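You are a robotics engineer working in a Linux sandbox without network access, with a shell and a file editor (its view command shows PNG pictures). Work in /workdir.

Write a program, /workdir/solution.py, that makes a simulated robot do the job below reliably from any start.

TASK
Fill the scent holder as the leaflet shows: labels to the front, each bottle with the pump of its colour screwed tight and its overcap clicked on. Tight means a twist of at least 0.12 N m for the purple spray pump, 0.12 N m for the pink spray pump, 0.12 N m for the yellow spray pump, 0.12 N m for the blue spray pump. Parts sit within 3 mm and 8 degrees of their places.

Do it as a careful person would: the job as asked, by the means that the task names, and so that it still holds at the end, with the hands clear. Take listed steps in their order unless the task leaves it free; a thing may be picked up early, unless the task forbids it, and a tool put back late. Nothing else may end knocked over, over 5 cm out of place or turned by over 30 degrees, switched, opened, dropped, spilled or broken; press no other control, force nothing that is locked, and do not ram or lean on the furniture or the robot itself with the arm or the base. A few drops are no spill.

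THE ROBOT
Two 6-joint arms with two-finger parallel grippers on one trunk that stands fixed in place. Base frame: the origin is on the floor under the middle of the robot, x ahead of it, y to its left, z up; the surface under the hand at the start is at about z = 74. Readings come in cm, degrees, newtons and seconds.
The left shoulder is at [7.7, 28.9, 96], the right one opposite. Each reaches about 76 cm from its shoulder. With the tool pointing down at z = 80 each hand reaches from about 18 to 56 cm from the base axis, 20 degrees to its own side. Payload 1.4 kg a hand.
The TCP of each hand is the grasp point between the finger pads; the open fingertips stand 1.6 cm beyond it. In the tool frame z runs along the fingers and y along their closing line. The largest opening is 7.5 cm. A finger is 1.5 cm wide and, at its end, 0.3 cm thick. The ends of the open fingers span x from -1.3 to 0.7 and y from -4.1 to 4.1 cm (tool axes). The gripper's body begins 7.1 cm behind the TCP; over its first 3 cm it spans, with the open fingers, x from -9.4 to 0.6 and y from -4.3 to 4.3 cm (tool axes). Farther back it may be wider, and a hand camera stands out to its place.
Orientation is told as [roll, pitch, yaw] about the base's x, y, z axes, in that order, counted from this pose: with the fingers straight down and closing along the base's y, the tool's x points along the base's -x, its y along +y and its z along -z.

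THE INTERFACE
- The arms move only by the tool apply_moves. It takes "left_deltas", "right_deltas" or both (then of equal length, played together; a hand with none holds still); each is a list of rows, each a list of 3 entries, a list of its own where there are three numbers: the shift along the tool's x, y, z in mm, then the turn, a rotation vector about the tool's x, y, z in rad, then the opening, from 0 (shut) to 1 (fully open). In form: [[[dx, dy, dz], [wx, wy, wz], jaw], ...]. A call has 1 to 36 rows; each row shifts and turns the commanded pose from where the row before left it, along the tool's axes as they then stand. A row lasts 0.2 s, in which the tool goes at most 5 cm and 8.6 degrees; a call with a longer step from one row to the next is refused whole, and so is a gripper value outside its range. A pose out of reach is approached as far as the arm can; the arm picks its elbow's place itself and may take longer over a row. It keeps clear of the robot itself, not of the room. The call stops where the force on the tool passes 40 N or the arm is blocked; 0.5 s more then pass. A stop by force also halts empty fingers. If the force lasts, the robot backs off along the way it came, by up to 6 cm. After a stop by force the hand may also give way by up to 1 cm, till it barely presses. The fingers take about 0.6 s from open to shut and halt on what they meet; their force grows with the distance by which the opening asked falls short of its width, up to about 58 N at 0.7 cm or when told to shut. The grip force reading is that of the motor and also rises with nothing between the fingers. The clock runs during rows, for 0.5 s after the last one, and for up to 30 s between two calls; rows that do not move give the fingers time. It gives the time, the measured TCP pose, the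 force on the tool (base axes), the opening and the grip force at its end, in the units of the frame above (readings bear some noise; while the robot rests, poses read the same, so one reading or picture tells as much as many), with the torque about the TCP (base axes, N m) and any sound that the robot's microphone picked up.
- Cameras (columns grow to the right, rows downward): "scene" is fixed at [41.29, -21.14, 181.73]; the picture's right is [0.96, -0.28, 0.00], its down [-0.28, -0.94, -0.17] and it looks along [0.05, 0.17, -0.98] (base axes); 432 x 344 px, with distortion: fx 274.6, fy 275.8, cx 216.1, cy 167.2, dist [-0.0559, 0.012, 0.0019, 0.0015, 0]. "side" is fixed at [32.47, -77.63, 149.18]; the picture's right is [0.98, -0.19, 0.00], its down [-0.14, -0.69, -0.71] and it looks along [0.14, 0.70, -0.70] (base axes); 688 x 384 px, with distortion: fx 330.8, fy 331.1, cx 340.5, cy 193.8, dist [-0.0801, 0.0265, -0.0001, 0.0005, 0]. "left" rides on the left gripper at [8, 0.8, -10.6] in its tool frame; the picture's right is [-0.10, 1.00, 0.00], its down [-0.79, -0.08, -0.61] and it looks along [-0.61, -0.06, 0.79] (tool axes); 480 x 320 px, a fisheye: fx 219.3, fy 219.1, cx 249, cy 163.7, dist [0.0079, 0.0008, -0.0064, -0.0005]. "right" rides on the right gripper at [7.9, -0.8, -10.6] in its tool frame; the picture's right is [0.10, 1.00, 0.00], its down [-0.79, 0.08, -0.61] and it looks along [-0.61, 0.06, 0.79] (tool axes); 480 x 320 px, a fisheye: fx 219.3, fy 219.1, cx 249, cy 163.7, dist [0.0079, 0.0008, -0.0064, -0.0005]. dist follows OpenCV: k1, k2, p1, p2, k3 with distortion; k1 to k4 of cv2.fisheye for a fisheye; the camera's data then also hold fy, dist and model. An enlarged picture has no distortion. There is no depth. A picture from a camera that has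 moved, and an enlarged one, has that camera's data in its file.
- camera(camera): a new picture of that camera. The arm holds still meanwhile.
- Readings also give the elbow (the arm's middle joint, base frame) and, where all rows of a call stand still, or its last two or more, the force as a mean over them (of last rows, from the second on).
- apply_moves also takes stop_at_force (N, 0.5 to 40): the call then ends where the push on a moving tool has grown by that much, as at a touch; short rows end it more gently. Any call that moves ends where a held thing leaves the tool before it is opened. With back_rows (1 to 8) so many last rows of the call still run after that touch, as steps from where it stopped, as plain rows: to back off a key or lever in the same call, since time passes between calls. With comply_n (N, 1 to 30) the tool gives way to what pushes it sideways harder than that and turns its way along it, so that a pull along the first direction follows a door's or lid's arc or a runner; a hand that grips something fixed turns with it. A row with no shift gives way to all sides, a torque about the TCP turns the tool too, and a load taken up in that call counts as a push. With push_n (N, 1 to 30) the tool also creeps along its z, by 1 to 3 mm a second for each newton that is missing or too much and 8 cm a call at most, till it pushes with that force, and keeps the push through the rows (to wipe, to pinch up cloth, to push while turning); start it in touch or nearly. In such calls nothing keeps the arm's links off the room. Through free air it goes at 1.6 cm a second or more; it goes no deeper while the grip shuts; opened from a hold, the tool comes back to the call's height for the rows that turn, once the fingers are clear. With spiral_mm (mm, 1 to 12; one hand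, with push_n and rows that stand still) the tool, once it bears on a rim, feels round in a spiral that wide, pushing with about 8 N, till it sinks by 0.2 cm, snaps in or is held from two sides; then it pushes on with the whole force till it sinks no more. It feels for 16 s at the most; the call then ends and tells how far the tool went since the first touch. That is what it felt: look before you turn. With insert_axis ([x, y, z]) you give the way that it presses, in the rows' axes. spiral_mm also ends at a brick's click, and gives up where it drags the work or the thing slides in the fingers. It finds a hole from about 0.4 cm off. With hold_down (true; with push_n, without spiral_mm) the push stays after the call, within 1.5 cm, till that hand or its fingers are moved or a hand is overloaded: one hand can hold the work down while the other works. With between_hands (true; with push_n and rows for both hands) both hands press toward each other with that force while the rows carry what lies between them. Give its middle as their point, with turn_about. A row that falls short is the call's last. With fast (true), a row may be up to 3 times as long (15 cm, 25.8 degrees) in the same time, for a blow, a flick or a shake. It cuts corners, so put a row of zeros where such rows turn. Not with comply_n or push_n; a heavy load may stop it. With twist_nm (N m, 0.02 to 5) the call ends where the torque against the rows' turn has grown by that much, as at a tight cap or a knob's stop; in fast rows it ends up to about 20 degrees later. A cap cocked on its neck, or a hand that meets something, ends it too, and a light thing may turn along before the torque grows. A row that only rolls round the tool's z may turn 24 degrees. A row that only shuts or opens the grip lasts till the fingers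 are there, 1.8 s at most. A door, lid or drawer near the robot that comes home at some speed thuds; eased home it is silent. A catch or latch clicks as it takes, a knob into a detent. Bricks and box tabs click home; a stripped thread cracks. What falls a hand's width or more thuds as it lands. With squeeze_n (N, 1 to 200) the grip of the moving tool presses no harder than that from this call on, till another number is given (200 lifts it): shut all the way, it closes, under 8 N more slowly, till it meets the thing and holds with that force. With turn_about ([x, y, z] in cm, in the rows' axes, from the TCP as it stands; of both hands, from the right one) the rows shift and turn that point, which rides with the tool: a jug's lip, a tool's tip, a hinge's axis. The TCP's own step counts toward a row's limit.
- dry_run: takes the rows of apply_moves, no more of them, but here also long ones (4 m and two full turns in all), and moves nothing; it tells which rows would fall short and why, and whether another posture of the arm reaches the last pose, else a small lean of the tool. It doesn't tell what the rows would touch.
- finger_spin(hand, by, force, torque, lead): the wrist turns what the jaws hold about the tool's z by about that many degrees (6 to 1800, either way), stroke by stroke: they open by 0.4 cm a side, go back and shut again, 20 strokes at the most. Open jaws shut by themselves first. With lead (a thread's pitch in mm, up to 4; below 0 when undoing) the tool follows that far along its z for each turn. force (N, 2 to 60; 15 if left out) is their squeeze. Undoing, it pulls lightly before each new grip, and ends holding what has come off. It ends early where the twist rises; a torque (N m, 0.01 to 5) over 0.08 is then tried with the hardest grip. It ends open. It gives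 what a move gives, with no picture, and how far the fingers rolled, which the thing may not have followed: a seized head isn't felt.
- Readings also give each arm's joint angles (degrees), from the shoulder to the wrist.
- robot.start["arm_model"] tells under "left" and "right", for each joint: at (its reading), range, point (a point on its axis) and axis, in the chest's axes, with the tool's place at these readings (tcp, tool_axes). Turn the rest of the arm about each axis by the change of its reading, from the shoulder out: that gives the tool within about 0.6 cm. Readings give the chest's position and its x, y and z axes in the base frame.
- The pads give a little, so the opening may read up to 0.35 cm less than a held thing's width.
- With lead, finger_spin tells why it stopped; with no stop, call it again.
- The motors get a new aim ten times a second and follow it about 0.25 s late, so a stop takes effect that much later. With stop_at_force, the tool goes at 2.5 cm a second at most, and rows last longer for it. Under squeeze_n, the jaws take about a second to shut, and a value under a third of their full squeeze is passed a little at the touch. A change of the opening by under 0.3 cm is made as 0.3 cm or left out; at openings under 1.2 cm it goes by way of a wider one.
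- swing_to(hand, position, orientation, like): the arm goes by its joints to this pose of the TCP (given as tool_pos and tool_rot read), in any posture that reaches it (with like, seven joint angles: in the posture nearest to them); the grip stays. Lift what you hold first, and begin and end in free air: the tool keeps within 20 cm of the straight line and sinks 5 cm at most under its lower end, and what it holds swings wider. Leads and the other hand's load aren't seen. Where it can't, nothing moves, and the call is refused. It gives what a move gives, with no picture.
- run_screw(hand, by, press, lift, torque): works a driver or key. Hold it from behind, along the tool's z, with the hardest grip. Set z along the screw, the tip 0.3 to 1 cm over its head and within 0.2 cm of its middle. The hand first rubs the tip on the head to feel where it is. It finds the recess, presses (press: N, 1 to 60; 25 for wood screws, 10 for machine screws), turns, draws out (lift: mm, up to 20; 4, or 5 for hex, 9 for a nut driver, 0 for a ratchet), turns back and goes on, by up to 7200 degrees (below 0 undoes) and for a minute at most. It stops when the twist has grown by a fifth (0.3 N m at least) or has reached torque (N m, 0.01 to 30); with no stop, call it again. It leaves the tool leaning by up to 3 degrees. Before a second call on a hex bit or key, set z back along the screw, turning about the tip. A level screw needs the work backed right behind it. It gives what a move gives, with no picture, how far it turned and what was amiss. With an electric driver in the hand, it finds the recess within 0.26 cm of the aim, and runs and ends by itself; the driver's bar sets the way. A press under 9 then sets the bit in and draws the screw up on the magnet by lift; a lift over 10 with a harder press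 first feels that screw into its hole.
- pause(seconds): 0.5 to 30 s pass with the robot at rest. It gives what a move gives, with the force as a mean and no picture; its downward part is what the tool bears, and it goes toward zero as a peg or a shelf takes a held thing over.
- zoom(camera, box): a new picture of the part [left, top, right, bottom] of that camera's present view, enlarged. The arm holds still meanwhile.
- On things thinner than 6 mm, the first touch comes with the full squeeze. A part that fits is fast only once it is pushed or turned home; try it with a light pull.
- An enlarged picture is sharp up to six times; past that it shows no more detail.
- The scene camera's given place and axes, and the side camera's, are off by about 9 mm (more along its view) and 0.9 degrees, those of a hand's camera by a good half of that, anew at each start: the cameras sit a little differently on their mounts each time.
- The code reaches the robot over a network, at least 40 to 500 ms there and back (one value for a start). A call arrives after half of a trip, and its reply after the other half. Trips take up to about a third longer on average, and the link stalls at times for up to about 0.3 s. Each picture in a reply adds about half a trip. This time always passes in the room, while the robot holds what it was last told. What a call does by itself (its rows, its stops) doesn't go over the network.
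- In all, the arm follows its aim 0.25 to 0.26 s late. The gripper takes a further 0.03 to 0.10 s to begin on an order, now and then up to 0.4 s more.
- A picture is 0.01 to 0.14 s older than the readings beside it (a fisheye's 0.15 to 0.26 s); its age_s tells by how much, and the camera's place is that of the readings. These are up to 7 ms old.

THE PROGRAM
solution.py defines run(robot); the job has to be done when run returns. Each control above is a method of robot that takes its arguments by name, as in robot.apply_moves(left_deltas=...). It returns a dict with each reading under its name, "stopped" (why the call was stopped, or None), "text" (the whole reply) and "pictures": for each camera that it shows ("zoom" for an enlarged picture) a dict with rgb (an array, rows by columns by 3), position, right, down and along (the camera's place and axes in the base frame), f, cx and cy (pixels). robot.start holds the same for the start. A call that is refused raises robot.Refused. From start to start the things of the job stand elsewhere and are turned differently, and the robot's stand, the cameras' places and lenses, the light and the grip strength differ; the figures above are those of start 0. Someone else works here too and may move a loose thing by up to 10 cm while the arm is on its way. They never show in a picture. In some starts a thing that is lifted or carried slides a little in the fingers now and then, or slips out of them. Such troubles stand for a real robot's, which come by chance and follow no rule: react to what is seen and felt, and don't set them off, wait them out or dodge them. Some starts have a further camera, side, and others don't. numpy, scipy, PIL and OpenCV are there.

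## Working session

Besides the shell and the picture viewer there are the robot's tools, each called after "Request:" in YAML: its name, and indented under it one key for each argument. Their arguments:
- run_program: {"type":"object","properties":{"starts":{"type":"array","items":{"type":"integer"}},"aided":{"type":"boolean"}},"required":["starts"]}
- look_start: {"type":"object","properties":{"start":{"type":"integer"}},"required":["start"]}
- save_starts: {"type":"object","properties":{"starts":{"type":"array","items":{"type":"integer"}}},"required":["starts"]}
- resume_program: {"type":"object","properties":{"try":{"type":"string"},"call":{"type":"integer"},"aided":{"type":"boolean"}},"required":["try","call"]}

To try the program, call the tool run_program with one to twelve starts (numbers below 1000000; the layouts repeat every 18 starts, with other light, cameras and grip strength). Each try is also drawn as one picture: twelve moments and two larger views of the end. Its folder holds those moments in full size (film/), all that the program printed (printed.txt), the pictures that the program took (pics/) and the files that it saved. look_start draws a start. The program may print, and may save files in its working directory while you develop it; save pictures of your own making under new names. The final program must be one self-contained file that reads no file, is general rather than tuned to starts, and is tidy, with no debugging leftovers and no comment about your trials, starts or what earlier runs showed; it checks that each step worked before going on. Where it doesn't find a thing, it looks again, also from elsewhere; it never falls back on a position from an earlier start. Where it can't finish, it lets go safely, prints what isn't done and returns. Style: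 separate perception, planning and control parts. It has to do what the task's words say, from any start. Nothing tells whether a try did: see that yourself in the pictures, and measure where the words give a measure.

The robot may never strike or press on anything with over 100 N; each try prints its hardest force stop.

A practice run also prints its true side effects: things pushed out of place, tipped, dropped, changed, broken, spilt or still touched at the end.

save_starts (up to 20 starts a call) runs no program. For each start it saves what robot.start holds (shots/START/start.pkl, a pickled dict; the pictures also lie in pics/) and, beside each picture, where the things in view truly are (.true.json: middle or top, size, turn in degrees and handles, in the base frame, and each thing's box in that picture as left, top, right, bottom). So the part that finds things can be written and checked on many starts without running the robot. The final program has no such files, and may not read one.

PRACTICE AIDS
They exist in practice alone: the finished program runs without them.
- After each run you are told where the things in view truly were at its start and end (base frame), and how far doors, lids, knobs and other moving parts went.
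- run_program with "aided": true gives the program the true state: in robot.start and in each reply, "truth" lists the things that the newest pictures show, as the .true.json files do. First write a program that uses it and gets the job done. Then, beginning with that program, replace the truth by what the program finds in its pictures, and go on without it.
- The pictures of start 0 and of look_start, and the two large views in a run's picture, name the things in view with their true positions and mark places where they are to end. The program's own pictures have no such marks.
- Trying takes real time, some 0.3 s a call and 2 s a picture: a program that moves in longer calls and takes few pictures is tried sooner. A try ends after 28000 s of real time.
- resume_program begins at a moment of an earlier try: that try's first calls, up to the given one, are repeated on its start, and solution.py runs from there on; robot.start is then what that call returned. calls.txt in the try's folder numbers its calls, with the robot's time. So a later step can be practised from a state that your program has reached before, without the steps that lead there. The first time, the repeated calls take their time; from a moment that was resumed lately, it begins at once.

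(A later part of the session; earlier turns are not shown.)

```bash
cd /workdir/dev; sed -n '/^def fit(picture/,$p' src/2_perception.py
```

```text
def fit(picture, body, spread, others=(), reach=0.5, frame=None):
    """Moves a body so that its outlines meet the picture's edges.

    `spread` tells how far it may be off (cm and degrees) in `frame`, by default the base's
    axes at its middle. `reach` (cm) is how far edges are first looked for.
    """
    middle = apply(body.pose, body.shape[0].middle)
    frame = shift(*middle) if frame is None else frame
    anchor = inverse(frame) @ body.pose
    prior = np.diag(np.r_[spread[:3], np.radians(spread[3:])] ** -2.0)
    first = np.clip(reach * picture.focal / np.linalg.norm(middle - picture.eye), 4, 48)
    x, T = np.zeros(6), body.pose
    for pixels in [first / 2 ** k for k in range(4) if first / 2 ** k > 3.5] + [3, 3]:
        edges = visible_edges(picture, Body(body.shape, T), others)
        if sum(len(edge.points) for edge in edges) < 8:
            return Fit(body.pose, 0.0, frame, np.zeros((6, 6)))
        offsets, sure = np.hstack([find_edge(picture, edge, round(pixels)) for edge in edges])
        points, seen, normals = (np.vstack([edge[k] for edge in edges]) for k in range(3))
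        seen = seen + normals * offsets[:, None]
        for step in range(4):
            placed = apply(T, points)
            local = picture.local(placed)
            misses = ((seen - picture.pixels(placed)) * normals).sum(1)
            scale = max(0.7, pixels / (2 + 2 * step))
            weights = sure / (1 + (misses / scale) ** 2) ** 2 / (6 * scale ** 2)
            slope = np.c_[normals, -(normals * local[:, :2]).sum(1) / local[:, 2]]
            slope = slope * picture.focal / local[:, 2:] @ picture.camera[:3, :3].T @ frame[:3, :3]
            jacobian = np.c_[slope, np.cross(apply(inverse(frame), placed) - x[:3], slope)]
            information = jacobian.T @ (jacobian * weights[:, None])
            x += np.linalg.solve(information + prior, jacobian.T @ (weights * misses) - prior @ x)
            T = frame @ from_twist(x) @ anchor
    score = np.mean(np.minimum(2 * sure, 1) * (abs(misses) < 1.8))
    return Fit(T, score, frame, information)


def track(picture, body, spread, others=(), frame=None):
    """Fits a body near its pose; while it fits badly, also from starts ever farther aside."""
    near = np.vstack([np.eye(3), -np.eye(3)]) / 2
    far = sorted(corners(*[np.linspace(-1.8, 1.8, 7)] * 2, [0]), key=np.linalg.norm)
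    loose = np.maximum(spread, (0.8, 0.8, 0.8, 2, 2, 2))
    best = fit(picture, body, spread, others, frame=frame)
    for steps, leeway, enough in ((near, spread, 0.85), (far, loose, 0.72)):
        for step in steps @ picture.camera[:3, :3].T:
            if best.score < enough:
                found = fit(picture, Body(body.shape, shift(*step) @ body.pose), leeway, others,
                            frame=None if frame is None else shift(*step) @ frame)
                best = found if found.score > best.score + 0.06 else best
    return best


def height_on_axis(picture, shape, base, heights, others):
    """How high above a pose, and on its axis, a round thing stands; and the fit's score."""
    fits = [fit(picture, Body(shape, base @ shift(z=height)), (0.04, 0.04, 0.3, 0.1, 0.1, 0.1),
                others, 0.25) for height in heights]
    best = max(fits, key=lambda found: found.score)
    return apply(inverse(base), best.pose[:3, 3])[2], best.score


def screen(picture, paint, bodies):
    """For each pixel, the depth beyond which it tells nothing about a thing of this paint."""
    out = np.full(picture.rgb.shape[:2], np.inf, np.float32)
    layers = []
    for body in bodies:
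        for solid in body.shape:
            points = apply(body.pose, solid.points)
            depths = picture.local(points)[:, 2]
            if depths.min() > 1 and (solid.facing is None or solid.paint == paint):
                layers.append((0.0 if solid.paint == paint else float(depths.max()), points))
    for depth, points in sorted(layers, key=lambda layer: -layer[0]):
        cv2.fillConvexPoly(out, cv2.convexHull(np.int32(picture.pixels(points))), depth)
    return out


def coverage(picture, shape, poses, others=()):
    """For each pose: how well the shape's paint fills its outline and ends there."""
    solid = shape[0]
    middles = poses[:, :3, :3] @ solid.middle + poses[:, :3, 3]
    depths = picture.local(middles)[:, 2]
    scores = np.zeros(len(poses))
    if not (depths > 3).any():
        return scores
    depth = np.median(depths[depths > 3])
    marks = min(3.4, 0.75 * solid.radius) * picture.focal / depth
    band = np.clip(0.1 * solid.radius, 0.3, 1.2) * picture.focal / depth
    mask = picture.mask(solid.paint)
    unmarked = cv2.morphologyEx(mask, cv2.MORPH_CLOSE, np.ones([int(min(marks, 240)) | 1] * 2))
    near_paint = picture.read(cv2.blur(unmarked, (15, 15)), picture.pixels(middles)) > 0.1
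    chosen = np.nonzero(near_paint & (depths > 3))[0]
    chosen = chosen[~hidden(picture.eye, middles[chosen], others, -0.5)]
    limit = screen(picture, solid.paint, others)

    # Poses that are turned alike and lie close together share one outline.
    keys = np.c_[poses[chosen, :3, :2].reshape(-1, 6) * 30, middles[chosen] * 6 / depth].round()
    groups = np.unique(keys, axis=0, return_inverse=True)[1].ravel()
    for group in np.unique(groups):
        members = chosen[groups == group]
        typical = Body(shape, poses[members[len(members) // 2]])
        edges = [edge for edge in visible_edges(picture, typical, (), max(1.5 * band, 3), -400)
                 if edge.paint == solid.paint]
        if not edges:
            continue
        normals = band * np.vstack([edge.normals for edge in edges])
        points = np.vstack([edge.points for edge in edges])
        rim = picture.pixels(points @ poses[members, :3, :3].transpose(0, 2, 1)
                             + poses[members, None, :3, 3])

        def mean(image, pixels):
            shown = picture.holds(pixels) & (picture.read(limit, pixels) > depths[members, None])
            return (picture.read(image, pixels) * shown).sum(1) / (shown.sum(1) + 1e-6), shown.mean(1)

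        filled, shown = np.mean([mean(unmarked, rim - k * normals) for k in (0.5, 1, 2)], 0)
        spilled = np.mean([mean(mask, rim + k * normals)[0] for k in (0.4, 1)], 0)
        scores[members] = (filled - spilled) * ramp(shown - 0.35, 0.4)
    return scores


def search(picture, shape, poses, spread, others=(), tries=5):
    """The best fit that begins at one of these poses; its score is 0 if there is none."""
    scores = coverage(picture, shape, poses, others)
    middles = poses[:, :3, :3] @ shape[0].middle + poses[:, :3, 3]
    reach = np.clip(0.1 * shape[0].radius, 0.4, 1.5)
    best = Fit(None, 0.0, None, None)
    for _ in range(tries):
        if best.score > 0.85 or scores.max(initial=0) < max(0.15, best.score - 0.15):
            break
        k = scores.argmax()
        found = fit(picture, Body(shape, poses[k]), spread, others, reach)
        best = max(best, found._replace(score=found.score ** 0.6 * scores[k] ** 0.4),
                   key=lambda result: result.score)
        alike = np.einsum("nij,ij->n", poses[:, :3, :3], poses[k, :3, :3]) > 2.93
        scores[alike & (np.linalg.norm(middles - middles[k], axis=1) < 1.2 * reach)] = 0
    return best


def rummage(picture, shape, poses, spread, others):
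    """Like `search`, but the thing may also lean on something."""
    best = first = search(picture, shape, poses, spread, others, tries=8)
    if 0 < first.score < 0.72:
        middle = shift(*apply(first.pose, shape[0].middle))
        for tilt in ((0, 0), (20, 0), (-20, 0), (0, 20), (0, -20)):
            start = middle @ turn("XY", *tilt) @ inverse(middle) @ first.pose
            found = fit(picture, Body(shape, start), (1.5, 1.5, 1.5, 15, 15, 15), others, 1.0)
            best = found if found.score - 0.1 > best.score else best
    return best


def fit_held(picture, body, tool, others, leeway):
    """Fits a held body. It is taken to have slid or turned only where that fits much better."""
    pad = tool @ shift(z=PAD)
    frame = shift(*pad[:3, 3]) @ turn("Z", heading_of(tool))
    best = fit(picture, body, (0.13, 0.12, 0.4, 1, 1.5, 1), others, frame=frame)
    if best.score < 0.75:
        steps = np.linspace(-leeway, leeway, 21)
        offsets = corners(steps, [0], steps) @ pad[:3, :3].T
        turned = [pad @ turn("Y", pitch) @ inverse(pad) @ body.pose
                  for pitch in np.arange(-16 * leeway, 16 * leeway + 1, 8)]
        poses = np.repeat(turned, len(offsets), 0)
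        poses[:, :3, 3] += np.tile(offsets, (len(turned), 1))
        slid = search(picture, body.shape, poses, (0.3, 0.3, 0.4, 3, 3, 3), others, tries=8)
        if slid.score > 0:
            slid = fit(picture, Body(body.shape, slid.pose), (0.3, 0.15, 0.3, 1, 4, 1), others,
                       frame=pad)
            best = slid if slid.score > best.score + 0.12 else best
    return best


def grid(xs, ys, yaws=(0,), rest=np.eye(4)):
    """Poses on the table: a thing resting in this way at every place and yaw."""
    turned = np.array([standing(0, 0, yaw) @ rest for yaw in yaws])
    places = corners(xs, ys, [0])
    poses = np.repeat(turned, len(places), 0)
    poses[:, :3, 3] += np.tile(places, (len(turned), 1))
    return poses


def around(T, leeway, yaws=(0,), heights=(0,)):
    """Poses near T, also turned about the vertical."""
    steps = np.linspace(-leeway, leeway, 19)
    offsets = corners(steps, steps, heights)
    poses = np.repeat([pose(turn("Z", yaw)[:3, :3] @ T[:3, :3], T[:3, 3]) for yaw in yaws],
                      len(offsets), 0)
    poses[:, :3, 3] += np.tile(offsets, (len(yaws), 1))
    return poses


def paint_share(picture, points, paint, others):
    """How much these points show the paint, and the share of them that is in sight."""
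    pixels = picture.pixels(points)
    shown = picture.holds(pixels) & ~hidden(picture.eye, points, others)
    share = picture.read(picture.mask(paint), pixels[shown]).mean() if shown.any() else 0.0
    return share, shown.mean()


def label_evidence(picture, T, others):
    """For the bottle's four faces, the label's first: above 0 speaks for lines of print there."""
    evidence = np.zeros(4)
    for k in range(4):
        face = T @ turn("Z", 90 * k) @ shift(y=-BOTTLE_HALF)
        toward = picture.eye - apply(face, (0, 0, 4.5))
        facing = -face[:3, 1] @ toward / np.linalg.norm(toward)
        points = apply(face, corners(np.linspace(-1, 1, 15), [0], np.linspace(2.9, 6.3, 35)))
        rows = np.array([picture.pixels(points + step * face[:3, 2]) for step in (-0.3, 0, 0.3)])
        shown = picture.holds(rows).all(0) & ~hidden(picture.eye, points, others, 0.4)
        if facing > 0.25 and shown.mean() > 0.35:
            below, at, above = picture.read(picture.rgb, rows[:, shown]).sum(2)
            detail = np.percentile(abs(below + above - 2 * at) / (below + above + 2 * at + 0.1), 60)
            evidence[k] = ramp(facing - 0.3, 0.2) * (10 * ramp(detail - 0.03, 0.03) - 5)
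    return evidence


def read_plates(picture, holder, others):
    """How much each name plate of the holder shows each colour."""
    shares = np.zeros((len(POCKETS), len(COLOURS)))
    for row, y in zip(shares, POCKETS):
        plate = corners([-HOLDER_HALF[0] - 0.2], y + np.linspace(-2.6, 2.6, 14), (0.6, 1.4, 2.2))
        row[:] = [np.prod(paint_share(picture, apply(holder, plate), colour, others))
                  for colour in COLOURS]
    return shares


class Calibration:
    """Finds the errors of arms and cameras, and the holder's pose, from sightings of both."""

    FIXED_SPREAD = np.r_[0.7, 0.7, 1.2, np.radians([0.7] * 3)]
    ARM_NOISE = np.diag(np.r_[[0.05] * 3, np.radians([0.1] * 3)] ** 2)

    def __init__(self, start):
        self.models = {hand: ArmModel(start, hand) for hand in HANDS}
        self.given = {name: camera_pose(data) for name, data in start["pictures"].items()
                      if name not in HANDS}
        self.errors = {name: np.zeros(6) for name in self.given}
        self.holder = None
        self.sightings = []

    def camera(self, name, joints=None):
        if name in HANDS:
            return self.models[name].tool(joints) @ self.models[name].mount
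        return self.given[name] @ from_twist(self.errors[name])

    def add(self, name, picture, found, of_holder=True):
        """Notes a fit of the holder, or else of the camera's own fingers."""
        back = inverse(picture.camera)
        frame = back @ found.frame
        noise = adjoint(inverse(frame)) @ self.ARM_NOISE @ adjoint(inverse(frame)).T
        spread = 4 * np.linalg.inv(found.information + 1e-3 * np.eye(6))
        weight = np.linalg.cholesky(np.linalg.inv(spread + noise * of_holder)).T
        self.sightings.append(
            Sighting(name, picture.joints, of_holder, back @ found.pose, frame, weight))

    def sighting_cameras(self):
        cameras = {name: itertools.repeat(self.camera(name)) for name in self.given}
        for hand, model in self.models.items():
            joints = [sight.joints for sight in self.sightings if sight.camera == hand]
            cameras[hand] = iter(model.tools(joints) @ model.mount if joints else ())
        return [next(cameras[sight.camera]) for sight in self.sightings]

    def solve(self):
        first = np.r_[self.holder[:2, 3], yaw_of(self.holder)]
        parts = [self.models[hand].errors for hand in HANDS] + list(self.errors.values())
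        spreads = np.hstack([ArmModel.SPREAD] * 2 + [self.FIXED_SPREAD] * len(self.errors))
        ends = np.cumsum([len(part) for part in parts])

        def misses(x):
            for part, values in zip(parts, np.split(x[3:] * spreads, ends)):
                part[:] = values
            self.holder = standing(*x[:3])
            out = [x[3:]]
            for sight, camera in zip(self.sightings, self.sighting_cameras()):
                expected = (inverse(camera) @ self.holder if sight.of_holder
                            else inverse(self.models[sight.camera].mount))
                miss = sight.weight @ to_twist(
                    inverse(sight.frame) @ expected @ inverse(sight.seen) @ sight.frame)
                out.append(miss / (1 + miss @ miss / 25) ** 0.25)
            return np.hstack(out)

        start = np.r_[first, np.hstack(parts) / spreads]
        misses(least_squares(misses, start, max_nfev=8, xtol=1e-4).x)


class Thing:
    """A thing on the table. Its pose is None as long as it is not found."""

    def __init__(self, kind, colour=None):
        self.kind, self.colour = kind, colour
        self.pose = None
        self.placed = self.done = False
        self.troubles = []
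        self.plates = ()
        self.label_odds = np.zeros(4)

    def __str__(self):
        return f"{self.colour} {self.kind}" if self.colour else self.kind

    def shape_at(self, T):
        if self.kind == "bottle":
            return bottle_shape(self.colour, self.label_known)
        if self.kind == "pump":
            return pump_shape(self.colour, tube=bool(is_lying(T)))
        if self.kind == "cap":
            return cap_shape(self.colour)
        if self.kind == "holder":
            return holder_shape(self.plates)
        return leaflet_shape() if self.kind == "leaflet" else stand_shape()

    @property
    def shape(self):
        return self.shape_at(self.pose)

    @property
    def middle(self):
        return apply(self.pose, self.shape[0].middle)

    @property
    def label_known(self):
        return bool(self.label_odds[0] - self.label_odds[1:].max() > 3)

    def note_label(self, picture, others):
        """Weighs what the picture shows, and turns the pose to the likeliest label face."""
        odds = self.label_odds + label_evidence(picture, self.pose, others)
        best = int(odds.argmax())
        self.label_odds = np.roll(np.clip(odds, -8, 8), -best)
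        self.pose = self.pose @ turn("Z", 90 * best)


class Scene:
    """All things of the job, and where each belongs."""

    ON_TABLE = (2, 2, 0.1, 0.3, 0.3, 15)
    NEAR_BY = (2, 2, 0.4, 0.7, 0.7, 15)
    ASKEW = (2, 2, 0.4, 4, 4, 15)
    FOUND = 0.25

    def __init__(self):
        self.holder, self.leaflet, self.stand = Thing("holder"), Thing("leaflet"), Thing("stand")
        self.bottles, self.pumps, self.caps = (
            {colour: Thing(kind, colour) for colour in COLOURS} for kind in ("bottle", "pump", "cap"))
        self.things = [self.holder, self.leaflet, self.stand, *self.bottles.values(),
                       *self.pumps.values(), *self.caps.values()]

    def bodies(self, *but):
        return [Body(thing.shape, thing.pose) for thing in self.things
                if thing.pose is not None and thing not in but]

    def parts(self, colour):
        return [self.bottles[colour], self.pumps[colour], self.caps[colour]]

    @staticmethod
    def seat_height(thing):
        """How high the thing ends above the floor of its pocket."""
        return {"bottle": 0.0, "pump": PUMP_SEAT, "cap": CAP_SEAT}[thing.kind]

    def goal(self, thing):
        y = POCKETS[self.holder.plates.index(thing.colour)]
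        return self.holder.pose @ shift(0, y, POCKET_FLOOR + self.seat_height(thing)) @ turn("Z", -90)

    def possible_poses(self, thing, upset=False, xs=None, ys=None):
        """The poses in which the thing may be found, one set for each way of resting."""
        if thing is self.holder:
            return [grid(np.arange(34, 64.0), np.arange(-22, 22.0), np.arange(-16, 17, 4))]
        if thing is self.leaflet:
            return [grid(np.arange(52, 86, 1.5), np.arange(-36, 36, 2), np.arange(-40, 41, 5))]
        if xs is None:
            step = {"stand": 1.0, "bottle": 0.7}.get(thing.kind, 0.5)
            xs, ys = np.arange(22, 82, step), np.arange(-64, 64, step)
        if thing is self.stand:
            return [grid(xs, ys, np.arange(0, 180, 8))]
        in_order = {"bottle": 1, "pump": 0, "cap": 1}[thing.kind]
        sets = [grid(xs, ys, yaws, rest) for rest, yaws in RESTS[thing.kind][:3 if upset else in_order]]
        if thing.kind == "pump" and self.stand.pose is not None:
            sets.insert(0, self.stand.pose @ grid(np.arange(-10.4, 10.5, 0.4), (-0.4, 0, 0.4),
                                                  rest=shift(z=STAND_HEIGHT - TABLE)))
        return sets

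    def seek(self, picture, thing, sets, hands=(), method=search, spread=ON_TABLE):
        """The best fit from these sets of poses; the earlier ones are the likelier."""
        best = Fit(None, 0.0, None, None)
        for poses in sets:
            upright_pump = thing.kind == "pump" and not is_lying(poses[0])
            others = [*self.bodies(thing, self.stand if upright_pump else None), *hands]
            found = method(picture, thing.shape_at(poses[0]), poses, spread, others)
            best = found if found.score > 1.05 * best.score else best
        return best

    def survey(self, picture, hands=(), upset=False):
        """Searches the picture for all things that are not found yet."""
        for thing in self.missing():
            found = self.seek(picture, thing, self.possible_poses(thing, upset), hands)
            if found.score > self.FOUND:
                thing.pose = found.pose

    def review(self, picture, things, hands=(), upset=False):
        """Takes note of those loose things that the picture clearly shows somewhere else."""
        steps = np.arange(-11, 11.1, 0.55)
        for thing in things:
            before = thing.middle
            sets = self.possible_poses(thing, upset, before[0] + steps, before[1] + steps)
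            found = self.seek(picture, thing, sets, hands)
            if found.score > 0.6:
                moved = apply(found.pose, thing.shape[0].middle) - before
                if np.linalg.norm(moved[:2]) > 2.5:
                    thing.pose, thing.label_odds = found.pose, np.zeros(4)

    def loose(self):
        return [thing for thing in self.things[2:] if thing.pose is not None and not thing.placed]

    def missing(self):
        return [thing for thing in self.things if thing.pose is None]
```

```bash
cd /workdir/dev; cat src/3_planning.py
```

```text
# ======================================================================================
# Planning
# ======================================================================================

# How each kind is held: its width, the height of the grip on it, the opening on the way in,
# the squeeze (N), how far above the grip the fingers pause before they pass its widest part,
# how far the empty hand rises to be clear of it, and how far it is lifted.
Hold = namedtuple("Hold", "width height opening squeeze poise rise lift")
HOLDS = {"bottle": Hold(2 * BOTTLE_HALF, 5.6, 6.4, 25, 4.0, 7.0, 7.0),
         "pump": Hold(2 * COLLAR_RADIUS, 1.2, 4.3, 20, 2.6, 5.5, 8.3),
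         "cap": Hold(2 * CAP_RADIUS, 1.9, 5.2, 12, 3.0, 5.0, 4.5)}
LEANS = np.arange(-175, 181, 5)
PARKED = {hand: tool_pose((19, 50 * side, 97), 58 * side, 0) for hand, side in zip(HANDS, (1, -1))}

Transfer = namedtuple("Transfer", "hand grasp goal final")
Stroke = namedtuple("Stroke", "hand lean first last")


@lru_cache(64)
def hand_spheres(opening):
    """Rows of x, y, z and radius that cover the hand, with a margin, in the tool frame."""
    finger = [(0.6, 0.2, 1.6, 0.12), (-0.57, 0.2, 1.6, 0.12), (0.6, 0.4, 0.5, 0.3),
              (-1.4, 0.4, 0.5, 0.3), (0.6, 0.6, -0.6, 0.35), (-2.3, 0.6, -0.6, 0.35),
              (0.2, 0.9, -2.2, 0.8), (-1.8, 0.9, -2.2, 0.8), (-3.5, 0.9, -2.2, 0.8)]
    finger += [(x, 1.1, -4.2, 1.3) for x in (-0.3, -2.6, -4.9)]
    finger += [(x, 1.2, -6.4, 1.7) for x in (-0.6, -4.0, -7.4)]
    spheres = [(x, side * (opening / 2 + y), z, r) for x, y, z, r in finger for side in (1, -1)]
    spheres += [(x, y, -9.0, 2.6) for x in (-0.9, -4.4, -7.9) for y in (-3.2, 0, 3.2)]
    spheres += [(-4.4, 0, z, 5.5) for z in (-13, -17, -21, -25)]
    spheres += [(3.0, 0, -12.5, 1.8), (5.6, 0, -12.0, 1.8), (8.6, 0, -11.4, 3.0)]
    return np.array(spheres)


def load_spheres(kind, in_hand):
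    """Spheres that cover a held thing, in the tool frame."""
    rows = {"bottle": [(x, y, z, 0.9) for x, y, z in corners((-1.4, 1.4), (-1.4, 1.4), (0.8, 4, 7))]
            + [(0, 0, 9, 1.2)],
            "pump": [(0, 0, z, 0.4) for z in (-6.5, -4.5, -2.5)] + [(0, 0, 1, 1.4), (0, 0, 3, 1)],
            "cap": [(0, 0, 1, 1.4), (0, 0, 2, 1.4)]}[kind]
    rows = np.array(rows, float)
    return np.c_[apply(in_hand, rows[:, :3]), rows[:, 3]]


def gaps(poses, spheres, bodies, horizon=4.0, floor=TABLE):
    """The room that each sphere has at each tool pose, up to the horizon."""
    points = spheres[:, :3] @ poses[:, :3, :3].transpose(0, 2, 1) + poses[:, None, :3, 3]
    radii = np.tile(spheres[:, 3], len(poses))
    points = points.reshape(-1, 3)
    room = np.minimum(points[:, 2] - floor - radii, horizon)
    for body in bodies:
        for solid in body.shape:
            if solid.facing is None:
                offsets = points - apply(body.pose, solid.middle)
                near = np.einsum("ij,ij->i", offsets, offsets) < (solid.radius + radii + horizon) ** 2
                gap = solid.gap(apply(inverse(body.pose), points[near])) - radii[near]
                room[near] = np.minimum(room[near], gap)
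    return room.reshape(len(poses), -1)


def line(start, end, step=2.0):
    """Poses along the straight way, without the first."""
    spin = Rotation.from_matrix(end[:3, :3] @ start[:3, :3].T).as_rotvec()
    count = int(np.ceil(max(distance(start, end), 25 * np.linalg.norm(spin), 1e-6) / step))
    return np.array([pose(Rotation.from_rotvec(t * spin).as_matrix() @ start[:3, :3],
                          (1 - t) * start[:3, 3] + t * end[:3, 3])
                     for t in np.arange(1, count + 1) / count])


def grasp_pose(kind, heading, lean):
    """The tool's pose in the frame of the thing that it holds."""
    return tool_pose((0, 0, HOLDS[kind].height), heading, lean) @ shift(z=-PAD)


@lru_cache(None)
def grasp_table(kind):
    """Grasps by [sort, variant]; those of one sort hold the thing in the same way."""
    if kind == "bottle":
        return np.array([[grasp_pose(kind, heading, lean)]
                         for lean in LEANS for heading in range(0, 360, 90)])
    return np.array([[grasp_pose(kind, heading, lean) for heading in range(0, 360, 10)]
                     for lean in LEANS])


class Planner:
    """Chooses hands, grasps, viewpoints and ways that the arms reach and that hit nothing."""

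    def __init__(self, scene, models):
        self.scene, self.models = scene, models
        self.variety, self.random = 0.0, np.random.default_rng(0)

    def chance(self, shape=None):
        """A random cost, so that a plan that has failed is not chosen over and over."""
        return self.variety * self.random.random(shape)

    def bearing(self, hand, point):
        x, y = (point - self.models[hand].chain.points[0])[:2]
        return np.degrees(np.arctan2(y, x))

    def strain(self, hand, poses, least=5.0):
        """A cost that grows toward the joints' limits; inf where they are too near."""
        low, high = self.models[hand].chain.limits
        q = self.models[hand].joints(poses)
        room = np.degrees(np.nan_to_num(np.minimum(q - low, high - q), nan=-1.0))
        room[:, 2] = (room[:, 2] - 8) * 0.6
        cost = (np.clip(1 - room / 25, 0, 1) ** 2).sum(1)
        return np.where(room.min(1) > least, cost, np.inf)

    def hand_cost(self, hand, poses, kind, bodies):
        """The cost of having the open hand at these poses, and of rising from them."""
        hold = HOLDS[kind]
        cost = self.strain(hand, poses)
        some = np.isfinite(cost)
        cost[some] += self.strain(hand, shift(z=hold.lift) @ poses[some]) if some.any() else 0
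        for rise in (0, hold.rise / 2):
            some = np.isfinite(cost)
            if some.any():
                room = gaps(shift(z=rise) @ poses[some], hand_spheres(hold.opening), bodies, 1.0)
                crowding = 0.25 * ((1 - room) ** 2).sum(1)
                cost[some] += np.where(room.min(1) > 0, crowding, np.inf)
        leans_back, askew = poses[:, 2, 0] > 0.05, abs(poses[:, 2, 1])
        return cost + 0.7 * (1 + poses[:, 2, 2]) + 2.5 * leans_back + 12 * askew

    def blindness(self, hand, poses, thing):
        """The cost of what the neighbours in the holder hide from the camera at these poses."""
        height = HOLDER_HEIGHT if thing.kind == "bottle" else SHOULDER
        marks = apply(self.scene.goal(self.scene.bottles[thing.colour]),
                      corners((-2, 2), (-2, 2), [height]))
        bodies = [Body(other.shape, other.pose) for other in self.scene.things
                  if other.placed and other.colour != thing.colour]
        eyes = (poses @ self.models[hand].mount)[:, :3, 3] + 1.5 * UP
        return np.array([9 * max(hidden(eye, marks, bodies).mean() - 0.25, 0) for eye in eyes])

    def grasp_costs(self, thing, placements):
        """Costs by [placement, hand, sort, variant], of grasps from above that close level."""
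        table, placements = grasp_table(thing.kind), np.array(placements)
        upward = np.einsum("pi,svij->psvj", placements[:, 2, :3], table[..., :3, :3])
        askew = abs(upward[..., 1])
        p, s, v = np.nonzero((upward[..., 2] < -0.4) & (askew < askew.min((1, 2), keepdims=True) + 0.1))
        costs = np.full((len(placements), len(HANDS), *table.shape[:2]), np.inf)
        for k, hand in enumerate(HANDS):
            costs[p, k, s, v] = self.hand_cost(hand, placements[p] @ table[s, v], thing.kind,
                                               self.scene.bodies(thing))
        return costs

    def final_costs(self, thing):
        """Costs by [hand, sort] of putting the thing in its place."""
        goal = self.scene.goal(thing)
        costs, poses = self.grasp_costs(thing, [goal])[0], goal @ grasp_table(thing.kind)
        costs[:, poses[..., 2, 0] > 0.05] = np.inf
        for hand, cost in zip(HANDS, costs):
            some = np.isfinite(cost)
            cost[some] += self.blindness(hand, poses[some], thing)
        return costs.min(-1)

    def free_spots(self, thing, may_lie):
        """Poses on the table, with room around, in which the thing may be set down."""
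        spots, xs, ys = [], (32, 37, 42), np.arange(-30, 31, 6)
        square = thing.kind == "bottle"
        for rest, _ in RESTS[thing.kind][:2]:
            if not is_lying(rest):
                spots += list(grid(xs, ys, range(0, 360, 15) if square else [0], rest))
            elif may_lie:
                for roll in range(0, 360, 90) if square else [0]:
                    spots += list(grid(xs, ys, range(0, 360, 30 if square else 15),
                                       shift(z=0.3) @ rest @ turn("Z", roll)))
        if not spots:
            return []
        spots = np.array(spots)
        room = gaps(spots, load_spheres(thing.kind, np.eye(4)), self.scene.bodies(thing), floor=0)
        return list(spots[room.min(1) > 3.5])

    def transfer(self, thing, direct=True, held=None):
        """The next move of the thing: to its goal, or to a spot from which it gets there best.

        `held` names the hand and the thing's pose in it, if it is held already.
        """
        table = grasp_table(thing.kind)
        now = self.grasp_costs(thing, [thing.pose])[0]
        now += self.chance(now.shape)
        if held:
            likeness = np.einsum("svij,ji->sv", table[..., :3, :3], held[1][:3, :3]).max(1)
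            now[:] = np.inf
            now[HANDS.index(held[0]), likeness.argmax()] = 0
        first, last = now.min(-1), self.final_costs(thing)
        places, ways = [self.scene.goal(thing)], [last + (0 if direct else np.inf)]
        spots = []
        if (first + ways[0]).min() > 5:
            spots = self.free_spots(thing, bool(held) or thing.pose[2, 2] < 0.8)
        if spots:
            lies = np.array([is_lying(spot) for spot in spots])[:, None, None]
            costs = self.grasp_costs(thing, spots).min(-1) + 1.5 * lies + self.chance(lies.shape)
            if thing.kind == "bottle" and not thing.label_known:
                costs += 1 - np.array(spots)[:, :1, 1:2]
            finish = np.where(lies & (not direct and thing.kind == "bottle"), np.inf, last)
            by_spot = np.full(costs.shape, np.inf)
            for _ in range(3):
                onward = (costs + np.minimum(finish, by_spot.min(0))).min((1, 2), keepdims=True)
                by_spot = costs + onward + 2
            places, ways = places + spots, ways + list(by_spot)
        total = first + np.array(ways)
        if not np.isfinite(total.min()):
            raise Impasse(f"no hand can bring the {thing} to its place")
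        place, hand, sort = np.unravel_index(total.argmin(), total.shape)
        return Transfer(HANDS[hand], table[sort, now[hand, sort].argmin()], places[place], place == 0)

    def best_yaw(self, hand, thing, goal, in_hand):
        """The goal of a round thing, turned about its axis so that the hand is at ease."""
        goals = np.array([goal @ turn("Z", yaw) for yaw in range(0, 360, 5)])
        poses = goals @ inverse(in_hand)
        cost = (self.hand_cost(hand, poses, thing.kind, self.scene.bodies(thing))
                + self.chance(len(poses))
                + self.blindness(hand, poses, thing) * (goal[2, 3] > TABLE + SHOULDER))
        if not np.isfinite(cost.min()):
            raise Setback(f"the {hand} hand cannot place the {thing} as it holds it")
        return goals[cost.argmin()]

    def drop_off(self, hand, thing, lean):
        """A tool pose with the fingertips just over the table, where there is most room."""
        places = corners(np.arange(32, 60, 3), np.arange(-45, 46, 3), [TABLE + 2.6])
        poses = np.array([tool_pose(place, self.bearing(hand, place), lean) for place in places])
        bodies = self.scene.bodies(thing)
        cost = self.hand_cost(hand, poses, "bottle", bodies)
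        cost -= 0.3 * gaps(poses, np.zeros((1, 4)), bodies, 12.0, floor=0)[:, 0]
        if not np.isfinite(cost.min()):
            raise Setback(f"there is no room to put down the {thing}")
        return poses[cost.argmin()]

    def stroke(self, pump):
        """The hand, lean and headings that give the longest easy turn of a pump's collar."""
        headings = np.arange(180, -181, -5)
        bodies = self.scene.bodies(pump)
        options = []
        for hand, lean in itertools.product(HANDS, range(0, 46, 5)):
            poses = np.array([shift(*pump.pose[:3, 3]) @ grasp_pose("pump", heading, lean)
                              for heading in headings])
            easy = ((self.strain(hand, poses, 8) < 1.2)
                    & np.isfinite(self.strain(hand, shift(z=HOLDS["pump"].rise) @ poses, 2))
                    & (gaps(poses, hand_spheres(HOLDS["pump"].opening), bodies).min(1) > 0.25))
            changes = np.flatnonzero(np.diff(np.r_[0, easy, 0])).reshape(-1, 2)
            options += [Stroke(hand, lean, headings[a], headings[b - 1]) for a, b in changes]
        options = [option for option in options if option.first - option.last >= 30]
        if not options:
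            raise Impasse(f"no hand can turn the {pump}")
        return max(options, key=lambda option: min(option.first - option.last, 190)
                   - 0.8 * abs(option.lean - 15) - 40 * self.chance())

    def pressing(self, thing, top, busy):
        """The hand and tool pose with which to press on top of a thing; `busy` is near already."""
        options = corners(np.arange(-100, 101, 10), np.arange(5, 41, 5), [0])
        poses = np.array([tool_pose(top, heading, lean) @ shift(*-FINGERTIP)
                          for heading, lean, _ in options])
        room = gaps(poses, hand_spheres(0.0), self.scene.bodies(thing), 2.0).min(1)
        costs = np.array([self.strain(hand, poses, 8) + self.strain(hand, shift(z=3) @ poses)
                          + abs(options[:, 0] - self.bearing(hand, top)) / 90
                          + abs(options[:, 1] - 11) / 10 + (2 - room) + 0.6 * (hand != busy)
                          + self.chance(len(poses)) for hand in HANDS])
        if not np.isfinite(costs.min()):
            raise Impasse(f"no hand can press on the {thing}")
        hand, best = np.unravel_index(costs.argmin(), costs.shape)
        return HANDS[hand], poses[best]

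    def viewpoint(self, hand, points, aside=0, lean=25, range_=24, but=()):
        """A tool pose, near the one asked for, from which the camera sees these points well."""
        target = points.mean(0)
        bearing = self.bearing(hand, target)
        eye = self.models[hand].mount[:3, 3]
        options = corners(aside + np.arange(-60, 61, 15), np.arange(-30, 56, 10),
                          range_ + np.array([-3, 0, 4, 8, 14]))
        poses = np.array([tool_pose(target, bearing + a, b) @ shift(*-eye - d * np.array([-0.38, 0, 0.92]))
                          for a, b, d in options])
        cost = (self.strain(hand, poses, 8) + self.chance(len(poses))
                + (abs(options - [aside, lean, range_]) / [45, 35, 14]).sum(1))
        bodies = self.scene.bodies()
        cost[gaps(poses, hand_spheres(FULL_OPENING), bodies).min(1) < 3] = np.inf
        if not np.isfinite(cost.min()):
            raise Setback(f"the {hand} hand has no place to look from")
        for k in cost.argsort()[:40]:
            cost[k] += 4 * hidden(apply(poses[k], eye), points, self.scene.bodies(*but)).mean() - 10
        return poses[cost.argmin()]

    def arc(self, hand, start, end, lift, bow, extra_turn):
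        """A way round the shoulder that rises by `lift` and draws in by `bow` on its middle."""
        pivot = self.models[hand].chain.points[0] * [1, 1, 0]
        ends = np.array([start[:3, 3], end[:3, 3]]) - pivot
        polar = np.c_[np.hypot(*ends.T[:2]), np.arctan2(ends[:, 1], ends[:, 0]), ends[:, 2]]
        change = Rotation.from_matrix(end[:3, :3] @ start[:3, :3].T)
        yaw = wrap(2 * np.arctan2(*change.as_quat()[2:]), 2 * np.pi)
        tip = (Rotation.from_rotvec(-yaw * UP) * change).as_rotvec()
        yaw -= np.sign(yaw) * 2 * np.pi * extra_turn
        length = distance(start, end) + 2 * np.hypot(lift, bow) + 20 * np.hypot(yaw, np.linalg.norm(tip))
        s = np.linspace(0, np.pi, int(length / 2.5) + 3)[1:, None]
        t, bump = (1 - np.cos(s)) / 2, np.sin(s)
        radius, angle, z = (polar[0] + t * (polar[1] - polar[0]) + bump * [-bow, 0, lift]).T
        poses = np.tile(np.eye(4), (len(t), 1, 1))
        poses[:, :3, 3] = pivot + np.c_[radius * np.cos(angle), radius * np.sin(angle), z]
        poses[:, :3, :3] = (Rotation.from_rotvec(t * yaw * UP)
                            * Rotation.from_rotvec(t * tip)).as_matrix() @ start[:3, :3]
        return poses

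    def route(self, hand, start, end, spheres, but=()):
        """A way through free air, as low and as straight as keeps well clear of all things."""
        bodies = self.scene.bodies(*but)
        at_ends = gaps(np.array([start, end]), spheres, bodies)
        shapes = sorted(itertools.product((0, 2, 4, 7, 11, 16), (0, 4, 9, 15), (0, 1)),
                        key=lambda shape: shape[0] + 0.7 * shape[1] + 30 * shape[2])
        best, best_lack = None, 2.2
        for shape in shapes:
            path = self.arc(hand, start, end, *shape)
            if np.isfinite(self.strain(hand, path, 0.5)).all():
                away = [np.linalg.norm(path[:, :3, 3] - T[:3, 3], axis=1)[:, None] for T in (start, end)]
                wanted = np.minimum(3.0, np.minimum(*(room - 0.2 + 0.2 * far
                                                      for room, far in zip(at_ends, away))))
                room = gaps(path, spheres, bodies)
                lack = (wanted - room).max() + 5 * (room < np.minimum(wanted, 0.6) - 0.2).any()
                if lack < 0.1:
                    return path
                if lack < best_lack:
                    best, best_lack = path, lack
        if best is None:
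            raise Setback(f"the {hand} hand finds no free way")
        return best
```

```bash
cd /workdir/dev; cat src/4_control.py
```

```text
# ======================================================================================
# Control
# ======================================================================================

class Arm:
    """Moves one arm. Each joint is aimed past its goal by as much as friction holds it back.

    A joint cannot creep: it sticks, then jumps. Steps below a degree are therefore made by
    a short pulse of its aim, of which it follows the share YIELD beyond a dead zone.
    """

    FRICTION = np.radians([0.45, 1.65, 1.1, 0.85, 0.85, 0.8])
    MOST_BIAS = np.radians([0.6, 1.5, 1.5, 1.1, 0.9, 0.9])
    STIFFNESS = np.array([80, 80, 80, 10, 10, 10])
    STILL, PLAY, LONGEST_TAP, MOST_SLACK = np.radians([0.06, 0.2, 0.9, 3.5])
    YIELD = 0.42
    ALL, SHOULDER, WRIST = np.array([[1] * 6, [0, 1, 0, 0, 0, 0], [0, 0, 0, 1, 1, 0]])
    SIDEWAYS = np.array([0.25, 0, 0, 1, 1, 1])
    TAPPED_TOGETHER = np.array([[0, 1, 0, 0, 0, 1], [0, 0, 1, 0, 1, 0], [1, 0, 0, 1, 0, 0]])

    def __init__(self, robot, hand, model):
        self.robot, self.hand, self.model, self.chain = robot, hand, model, model.chain
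        self.sounds = []
        self.note(robot.start)
        self.aim, self.drive, self.aim_known = self.q.copy(), self.q.copy(), False
        self.bias, self.band, self.dead = np.zeros(6), self.FRICTION.copy(), 1.55 * self.FRICTION
        self.sense = np.zeros(6)
        self.jaw = FULL_OPENING

    def note(self, reading):
        """Takes over a reply; the tool's place refines the coarser joint readings."""
        self.reading = reading
        q = np.radians(np.array(reading[self.hand + "_joint angles"])[Chain.MOVING])
        place = self.chain.forward(q)[0][0, :3, 3]
        slopes = self.chain.jacobian(q, place)[:3]
        miss = np.array(reading[self.hand + "_tool_pos"]) - place
        self.q = q + slopes.T @ np.linalg.solve(slopes @ slopes.T + 400 * np.eye(3), miss)
        self.width = reading[self.hand + "_gripper_width"]
        self.force = np.array(reading[self.hand + "_wrist_force"])
        self.torque = np.array(reading[self.hand + "_ft_torque"])
        if reading.get("heard"):
            self.sounds.append(str(reading["heard"]))

    @property
    def tool(self):
        return self.model.tool(self.q)

    @property
    def camera(self):
        return self.tool @ self.model.mount

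    @property
    def fingers(self):
        return Body(finger_shape(round(self.width, 1)), self.tool)

    @property
    def twist(self):
        """The torque against a clockwise turn about the vertical, as the last joint feels it."""
        along = read_pose(self.reading, self.hand)[:3, 2]
        return self.torque @ along / along[2]

    def heard(self, *words):
        return any(word in sound for sound in self.sounds for word in words)

    def regain_aim(self):
        """In free air: starts afresh if the aim is unknown or far from where the arm rests."""
        if not self.aim_known or abs(self.aim - self.q).max() > self.MOST_SLACK:
            self.swing(self.q)

    def swing(self, q):
        """Goes to these joint angles by an absolute command, so the aim is known again."""
        T = self.chain.forward(q)[0][0]
        angles = Rotation.from_matrix(T[:3, :3] @ TOOL_DOWN).as_euler("xyz", degrees=True)
        self.note(ask(self.robot, "swing_to", hand=self.hand, position=T[:3, 3].tolist(),
                      orientation=angles.tolist(), like=np.insert(np.degrees(q), 2, 0).tolist()))
        self.aim, self.aim_known = q.copy(), True
        self.bias[:], self.sense[:] = 0, 0

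    def send(self, aims, **options):
        """Plays joint aims as rows of tool steps."""
        low, high = self.chain.limits
        aims = np.clip(aims, low + 0.01, high - 0.01)
        poses = self.chain.forward(np.vstack([self.aim, aims]))[0]
        rows, last = [], poses[0]
        for target in poses[1:]:
            step = to_twist(inverse(last) @ target)
            parts = int(max(np.linalg.norm(step[:3]) / 4.8, np.linalg.norm(step[3:]) / 0.145)) + 1
            spin = Rotation.from_rotvec(-np.outer(np.arange(parts), step[3:] / parts))
            rows += [[move.tolist(), (step[3:] / parts).tolist(), self.jaw / FULL_OPENING]
                     for move in spin.apply(10 * step[:3] / parts)]
            last = target
        for first in range(0, len(rows), 36):
            options[self.hand + "_deltas"] = rows[first:first + 36]
            self.note(ask(self.robot, "apply_moves", **options))
            if self.reading["stopped"]:
                self.aim, self.aim_known = self.q + self.bias, False
                raise Setback(f"the {self.hand} arm was stopped: {self.reading['stopped']}")
            if "out of reach" in self.reading["text"]:
                self.swing(self.q)
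                raise Setback(f"the {self.hand} arm fell short of a pose")
        self.aim = aims[-1]

    def set_jaw(self, opening, squeeze=None):
        self.jaw = opening
        options = {} if squeeze is None else {"squeeze_n": squeeze}
        self.send([self.aim] * (2 if squeeze is None else 4), **options)

    def follow_joints(self, goals):
        """Drives the joints through these angles; at the end they ease off, lest they creep."""
        goals = np.array(goals)
        for k in range(len(goals) - 2, -1, -1):
            goals[k] = np.clip(goals[k + 1], goals[k] - self.PLAY, goals[k] + self.PLAY)
        aims, q, slack = [], self.q, self.aim - self.q
        for goal in goals:
            moving = abs(goal - q) > self.STILL
            sense = np.sign(goal - q)
            slack = np.where(moving, self.bias + sense * self.band, slack)
            self.sense = np.where(moving, sense, self.sense)
            q = np.where(moving, goal, q)
            aims.append(q + slack)
        self.drive = aims[-1]
        eased = q + self.bias + np.clip(slack - self.bias, -0.4 * self.band, 0.4 * self.band)
        self.send(aims + [self.drive] * 3 + [eased])

    def follow(self, poses):
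        goals = self.model.joints(poses)
        if np.isnan(goals).any():
            raise Setback(f"a pose is out of the {self.hand} arm's reach")
        self.follow_joints(goals)

    def rebias(self, change, before, driven):
        """Changes the aims at rest; a joint that crept unbidden was aimed off to that side."""
        crept = (self.q - before) * np.logical_not(driven)
        crept = (crept + 0.3 * self.FRICTION * np.sign(crept)) * (abs(crept) > 2.5 * self.STILL)
        self.bias = np.clip(self.bias + change - crept, -self.MOST_BIAS, self.MOST_BIAS)

    def learn(self, before, old_sense, driven=True):
        """Joints that have just moved freely show where their friction lets go."""
        moved = (self.q - before) * self.sense > self.STILL
        excess = (self.drive - self.q - self.bias) * self.sense - self.band
        excess = np.where(driven & (moved | (excess > 0)), excess, 0)
        excess = np.clip(excess, -0.6 * self.FRICTION, self.FRICTION)
        widen = np.clip(self.band + excess / 2 * (old_sense == -self.sense),
                        0.5 * self.FRICTION, 1.5 * self.FRICTION) - self.band
        self.band += widen
        self.rebias((excess - widen) * self.sense, before, driven)

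    def move(self, goal, step=1.5, leg=10.0):
        """Goes straight to a pose through free air; each leg makes up for the one before."""
        for target in line(self.tool, goal, leg):
            before, old_sense = self.q, self.sense
            self.follow(line(self.tool, target, step))
            self.learn(before, old_sense)

    def tap(self, step):
        """Makes a small step of the joints by pulses, and learns their dead zones from it."""
        before, rest, sense = self.q, self.q + self.bias, np.sign(step)
        pulses = (sense * self.dead + step / self.YIELD) * self.TAPPED_TOGETHER
        self.send([rest, *(aim for pulse in pulses if pulse.any() for aim in (rest + pulse, rest)),
                   rest + step])
        lack = (step - self.q + before) * sense / self.YIELD
        lack = np.where(abs(self.q - before) < self.STILL, np.maximum(lack, 0.3 * self.FRICTION), lack)
        lack = 0.35 * np.clip(lack, -self.FRICTION, self.FRICTION) * abs(sense)
        self.rebias(lack * sense, before, sense)
        self.dead = np.clip(self.dead + lack, self.FRICTION, 2.4 * self.FRICTION)
        self.sense = self.sense * (sense == 0)

    def miss(self, goal, point):
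        """What the tool lacks to the goal: the shift of a point in its frame, and the turn."""
        tool = self.tool
        return np.r_[apply(goal, point) - apply(tool, point),
                     Rotation.from_matrix(goal[:3, :3] @ tool[:3, :3].T).as_rotvec()]

    def height(self, goal, point):
        """How far the point still stands above its goal."""
        return -self.miss(goal, point)[2]

    def slopes(self, point):
        return self.chain.jacobian(self.q, apply(self.tool, point))

    def joint_step(self, miss, slopes, least, joints=ALL):
        """The step that makes up for a miss, without the joints that would hardly move."""
        for _ in range(3):
            usable = slopes * joints
            step = joints * np.linalg.solve(usable.T @ usable + 2 * np.eye(6), usable.T @ miss)
            joints = joints * (abs(step) > least)
        return step * (joints > 0)

    def correct(self, weights, miss, point, joints=ALL):
        """One step against a weighted miss. Tells whether any joint was worth moving."""
        slopes = weights @ self.slopes(point)
        step = self.joint_step(weights @ miss, slopes, 0.02 / (np.linalg.norm(slopes, axis=0) + 1e-6),
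                               joints)
        if abs(step).max() > self.LONGEST_TAP:
            before, old_sense = self.q, self.sense
            step *= abs(step) > 0.25 * self.FRICTION
            self.follow_joints([self.q + step])
            self.learn(before, old_sense, step != 0)
        elif step.any():
            self.tap(step)
        return step.any()

    def settle(self, goal, point=(0, 0, PAD), within=0.1, tries=6, height=1.0):
        """Corrects until the point is within reach of its goal. Returns what is left."""
        weights = np.diag([1, 1, height, 7, 7, 7])
        for attempt in range(tries + 1):
            miss = self.miss(goal, point)
            left = np.linalg.norm((weights @ miss).reshape(2, 3), axis=1).max()
            if left < within or attempt == tries or not self.correct(weights, miss, point):
                return left

    def line_up(self, goal, point, radius=0.0, within=0.04, tries=8):
        """Brings the point, sideways, onto the arc on which the shoulder lowers it to its goal.

        The yaw counts by as much as it shifts a corner at this radius.
        """
        for attempt in range(tries + 1):
            if self.height(goal, point) < 0.2:
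                self.hoist(shift(z=0.3) @ goal, point)
            miss, slopes = self.miss(goal, point), self.slopes(point)
            weights = np.diag([1, 1, 0, 0, 0, radius])
            weights[:2, 2] = -slopes[:2, 1] / slopes[2, 1]
            left = np.linalg.norm(weights @ miss)
            if (left < within or attempt == tries
                    or not self.correct(weights, miss, point, self.SIDEWAYS)):
                return left

    def plunge(self, goal, point, lag=1.1, sense=1):
        """Lowers the point by the shoulder alone until it catches. Returns the height left.

        It has caught when it trails its aim by `lag` more than it did on setting off.
        """
        rest, slope = self.q + self.bias, -self.slopes(point)[2, 1]
        left = asked = start = sense * self.height(goal, point)
        trailing = None
        while left > 0.05 and left - asked < lag + (1.0 if trailing is None else trailing):
            asked = min(asked, left) - 0.35
            self.send([rest + sense * self.SHOULDER * ((start - asked) / slope + self.band)] * 4)
            left = sense * self.height(goal, point)
            if trailing is None and start - left > 0.15:
                trailing = np.clip(left - asked, -0.2, 1.0)
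        return left

    def hoist(self, goal, point):
        self.plunge(goal, point, 2.0, -1)
        self.send([self.q + self.bias])

    def sink(self, goal, point, step=0.45, lag=1.0):
        """Goes straight down in short steps until it catches. Returns the height left."""
        weights = np.diag([1, 1, 1, 7, 7, 7])
        height = asked = start = self.height(goal, point)
        while height > 0.1 and height - asked < lag + 0.8 * (start - height < 0.2):
            asked = min(asked, height) - step
            self.follow_joints([self.q + self.joint_step(
                weights @ self.miss(shift(z=asked) @ goal, point), weights @ self.slopes(point),
                0.15 * self.FRICTION)])
            height = self.height(goal, point)
        return height

    def press(self, point, forces, done, give=0.9):
        """Presses down at a point of the tool, ever harder, until `done` says so."""
        rest, start = self.q + self.bias + self.SHOULDER * self.band, self.tool
        slopes = self.slopes(point)
        per_newton = -slopes[2] / 100 / self.STIFFNESS
        for force in forces:
            self.send([rest + force * per_newton] * 4)
            miss = self.miss(start, point)
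            if done() or np.linalg.norm(miss[:2]) > give or miss[2] > 1.5 * give:
                break
            rest += 1.2 * self.joint_step(miss[:2], slopes[:2], 0, self.WRIST)
        self.send([self.q + self.bias + share * force * per_newton for share in (0.7, 0.4, 0.2, 0)])
```

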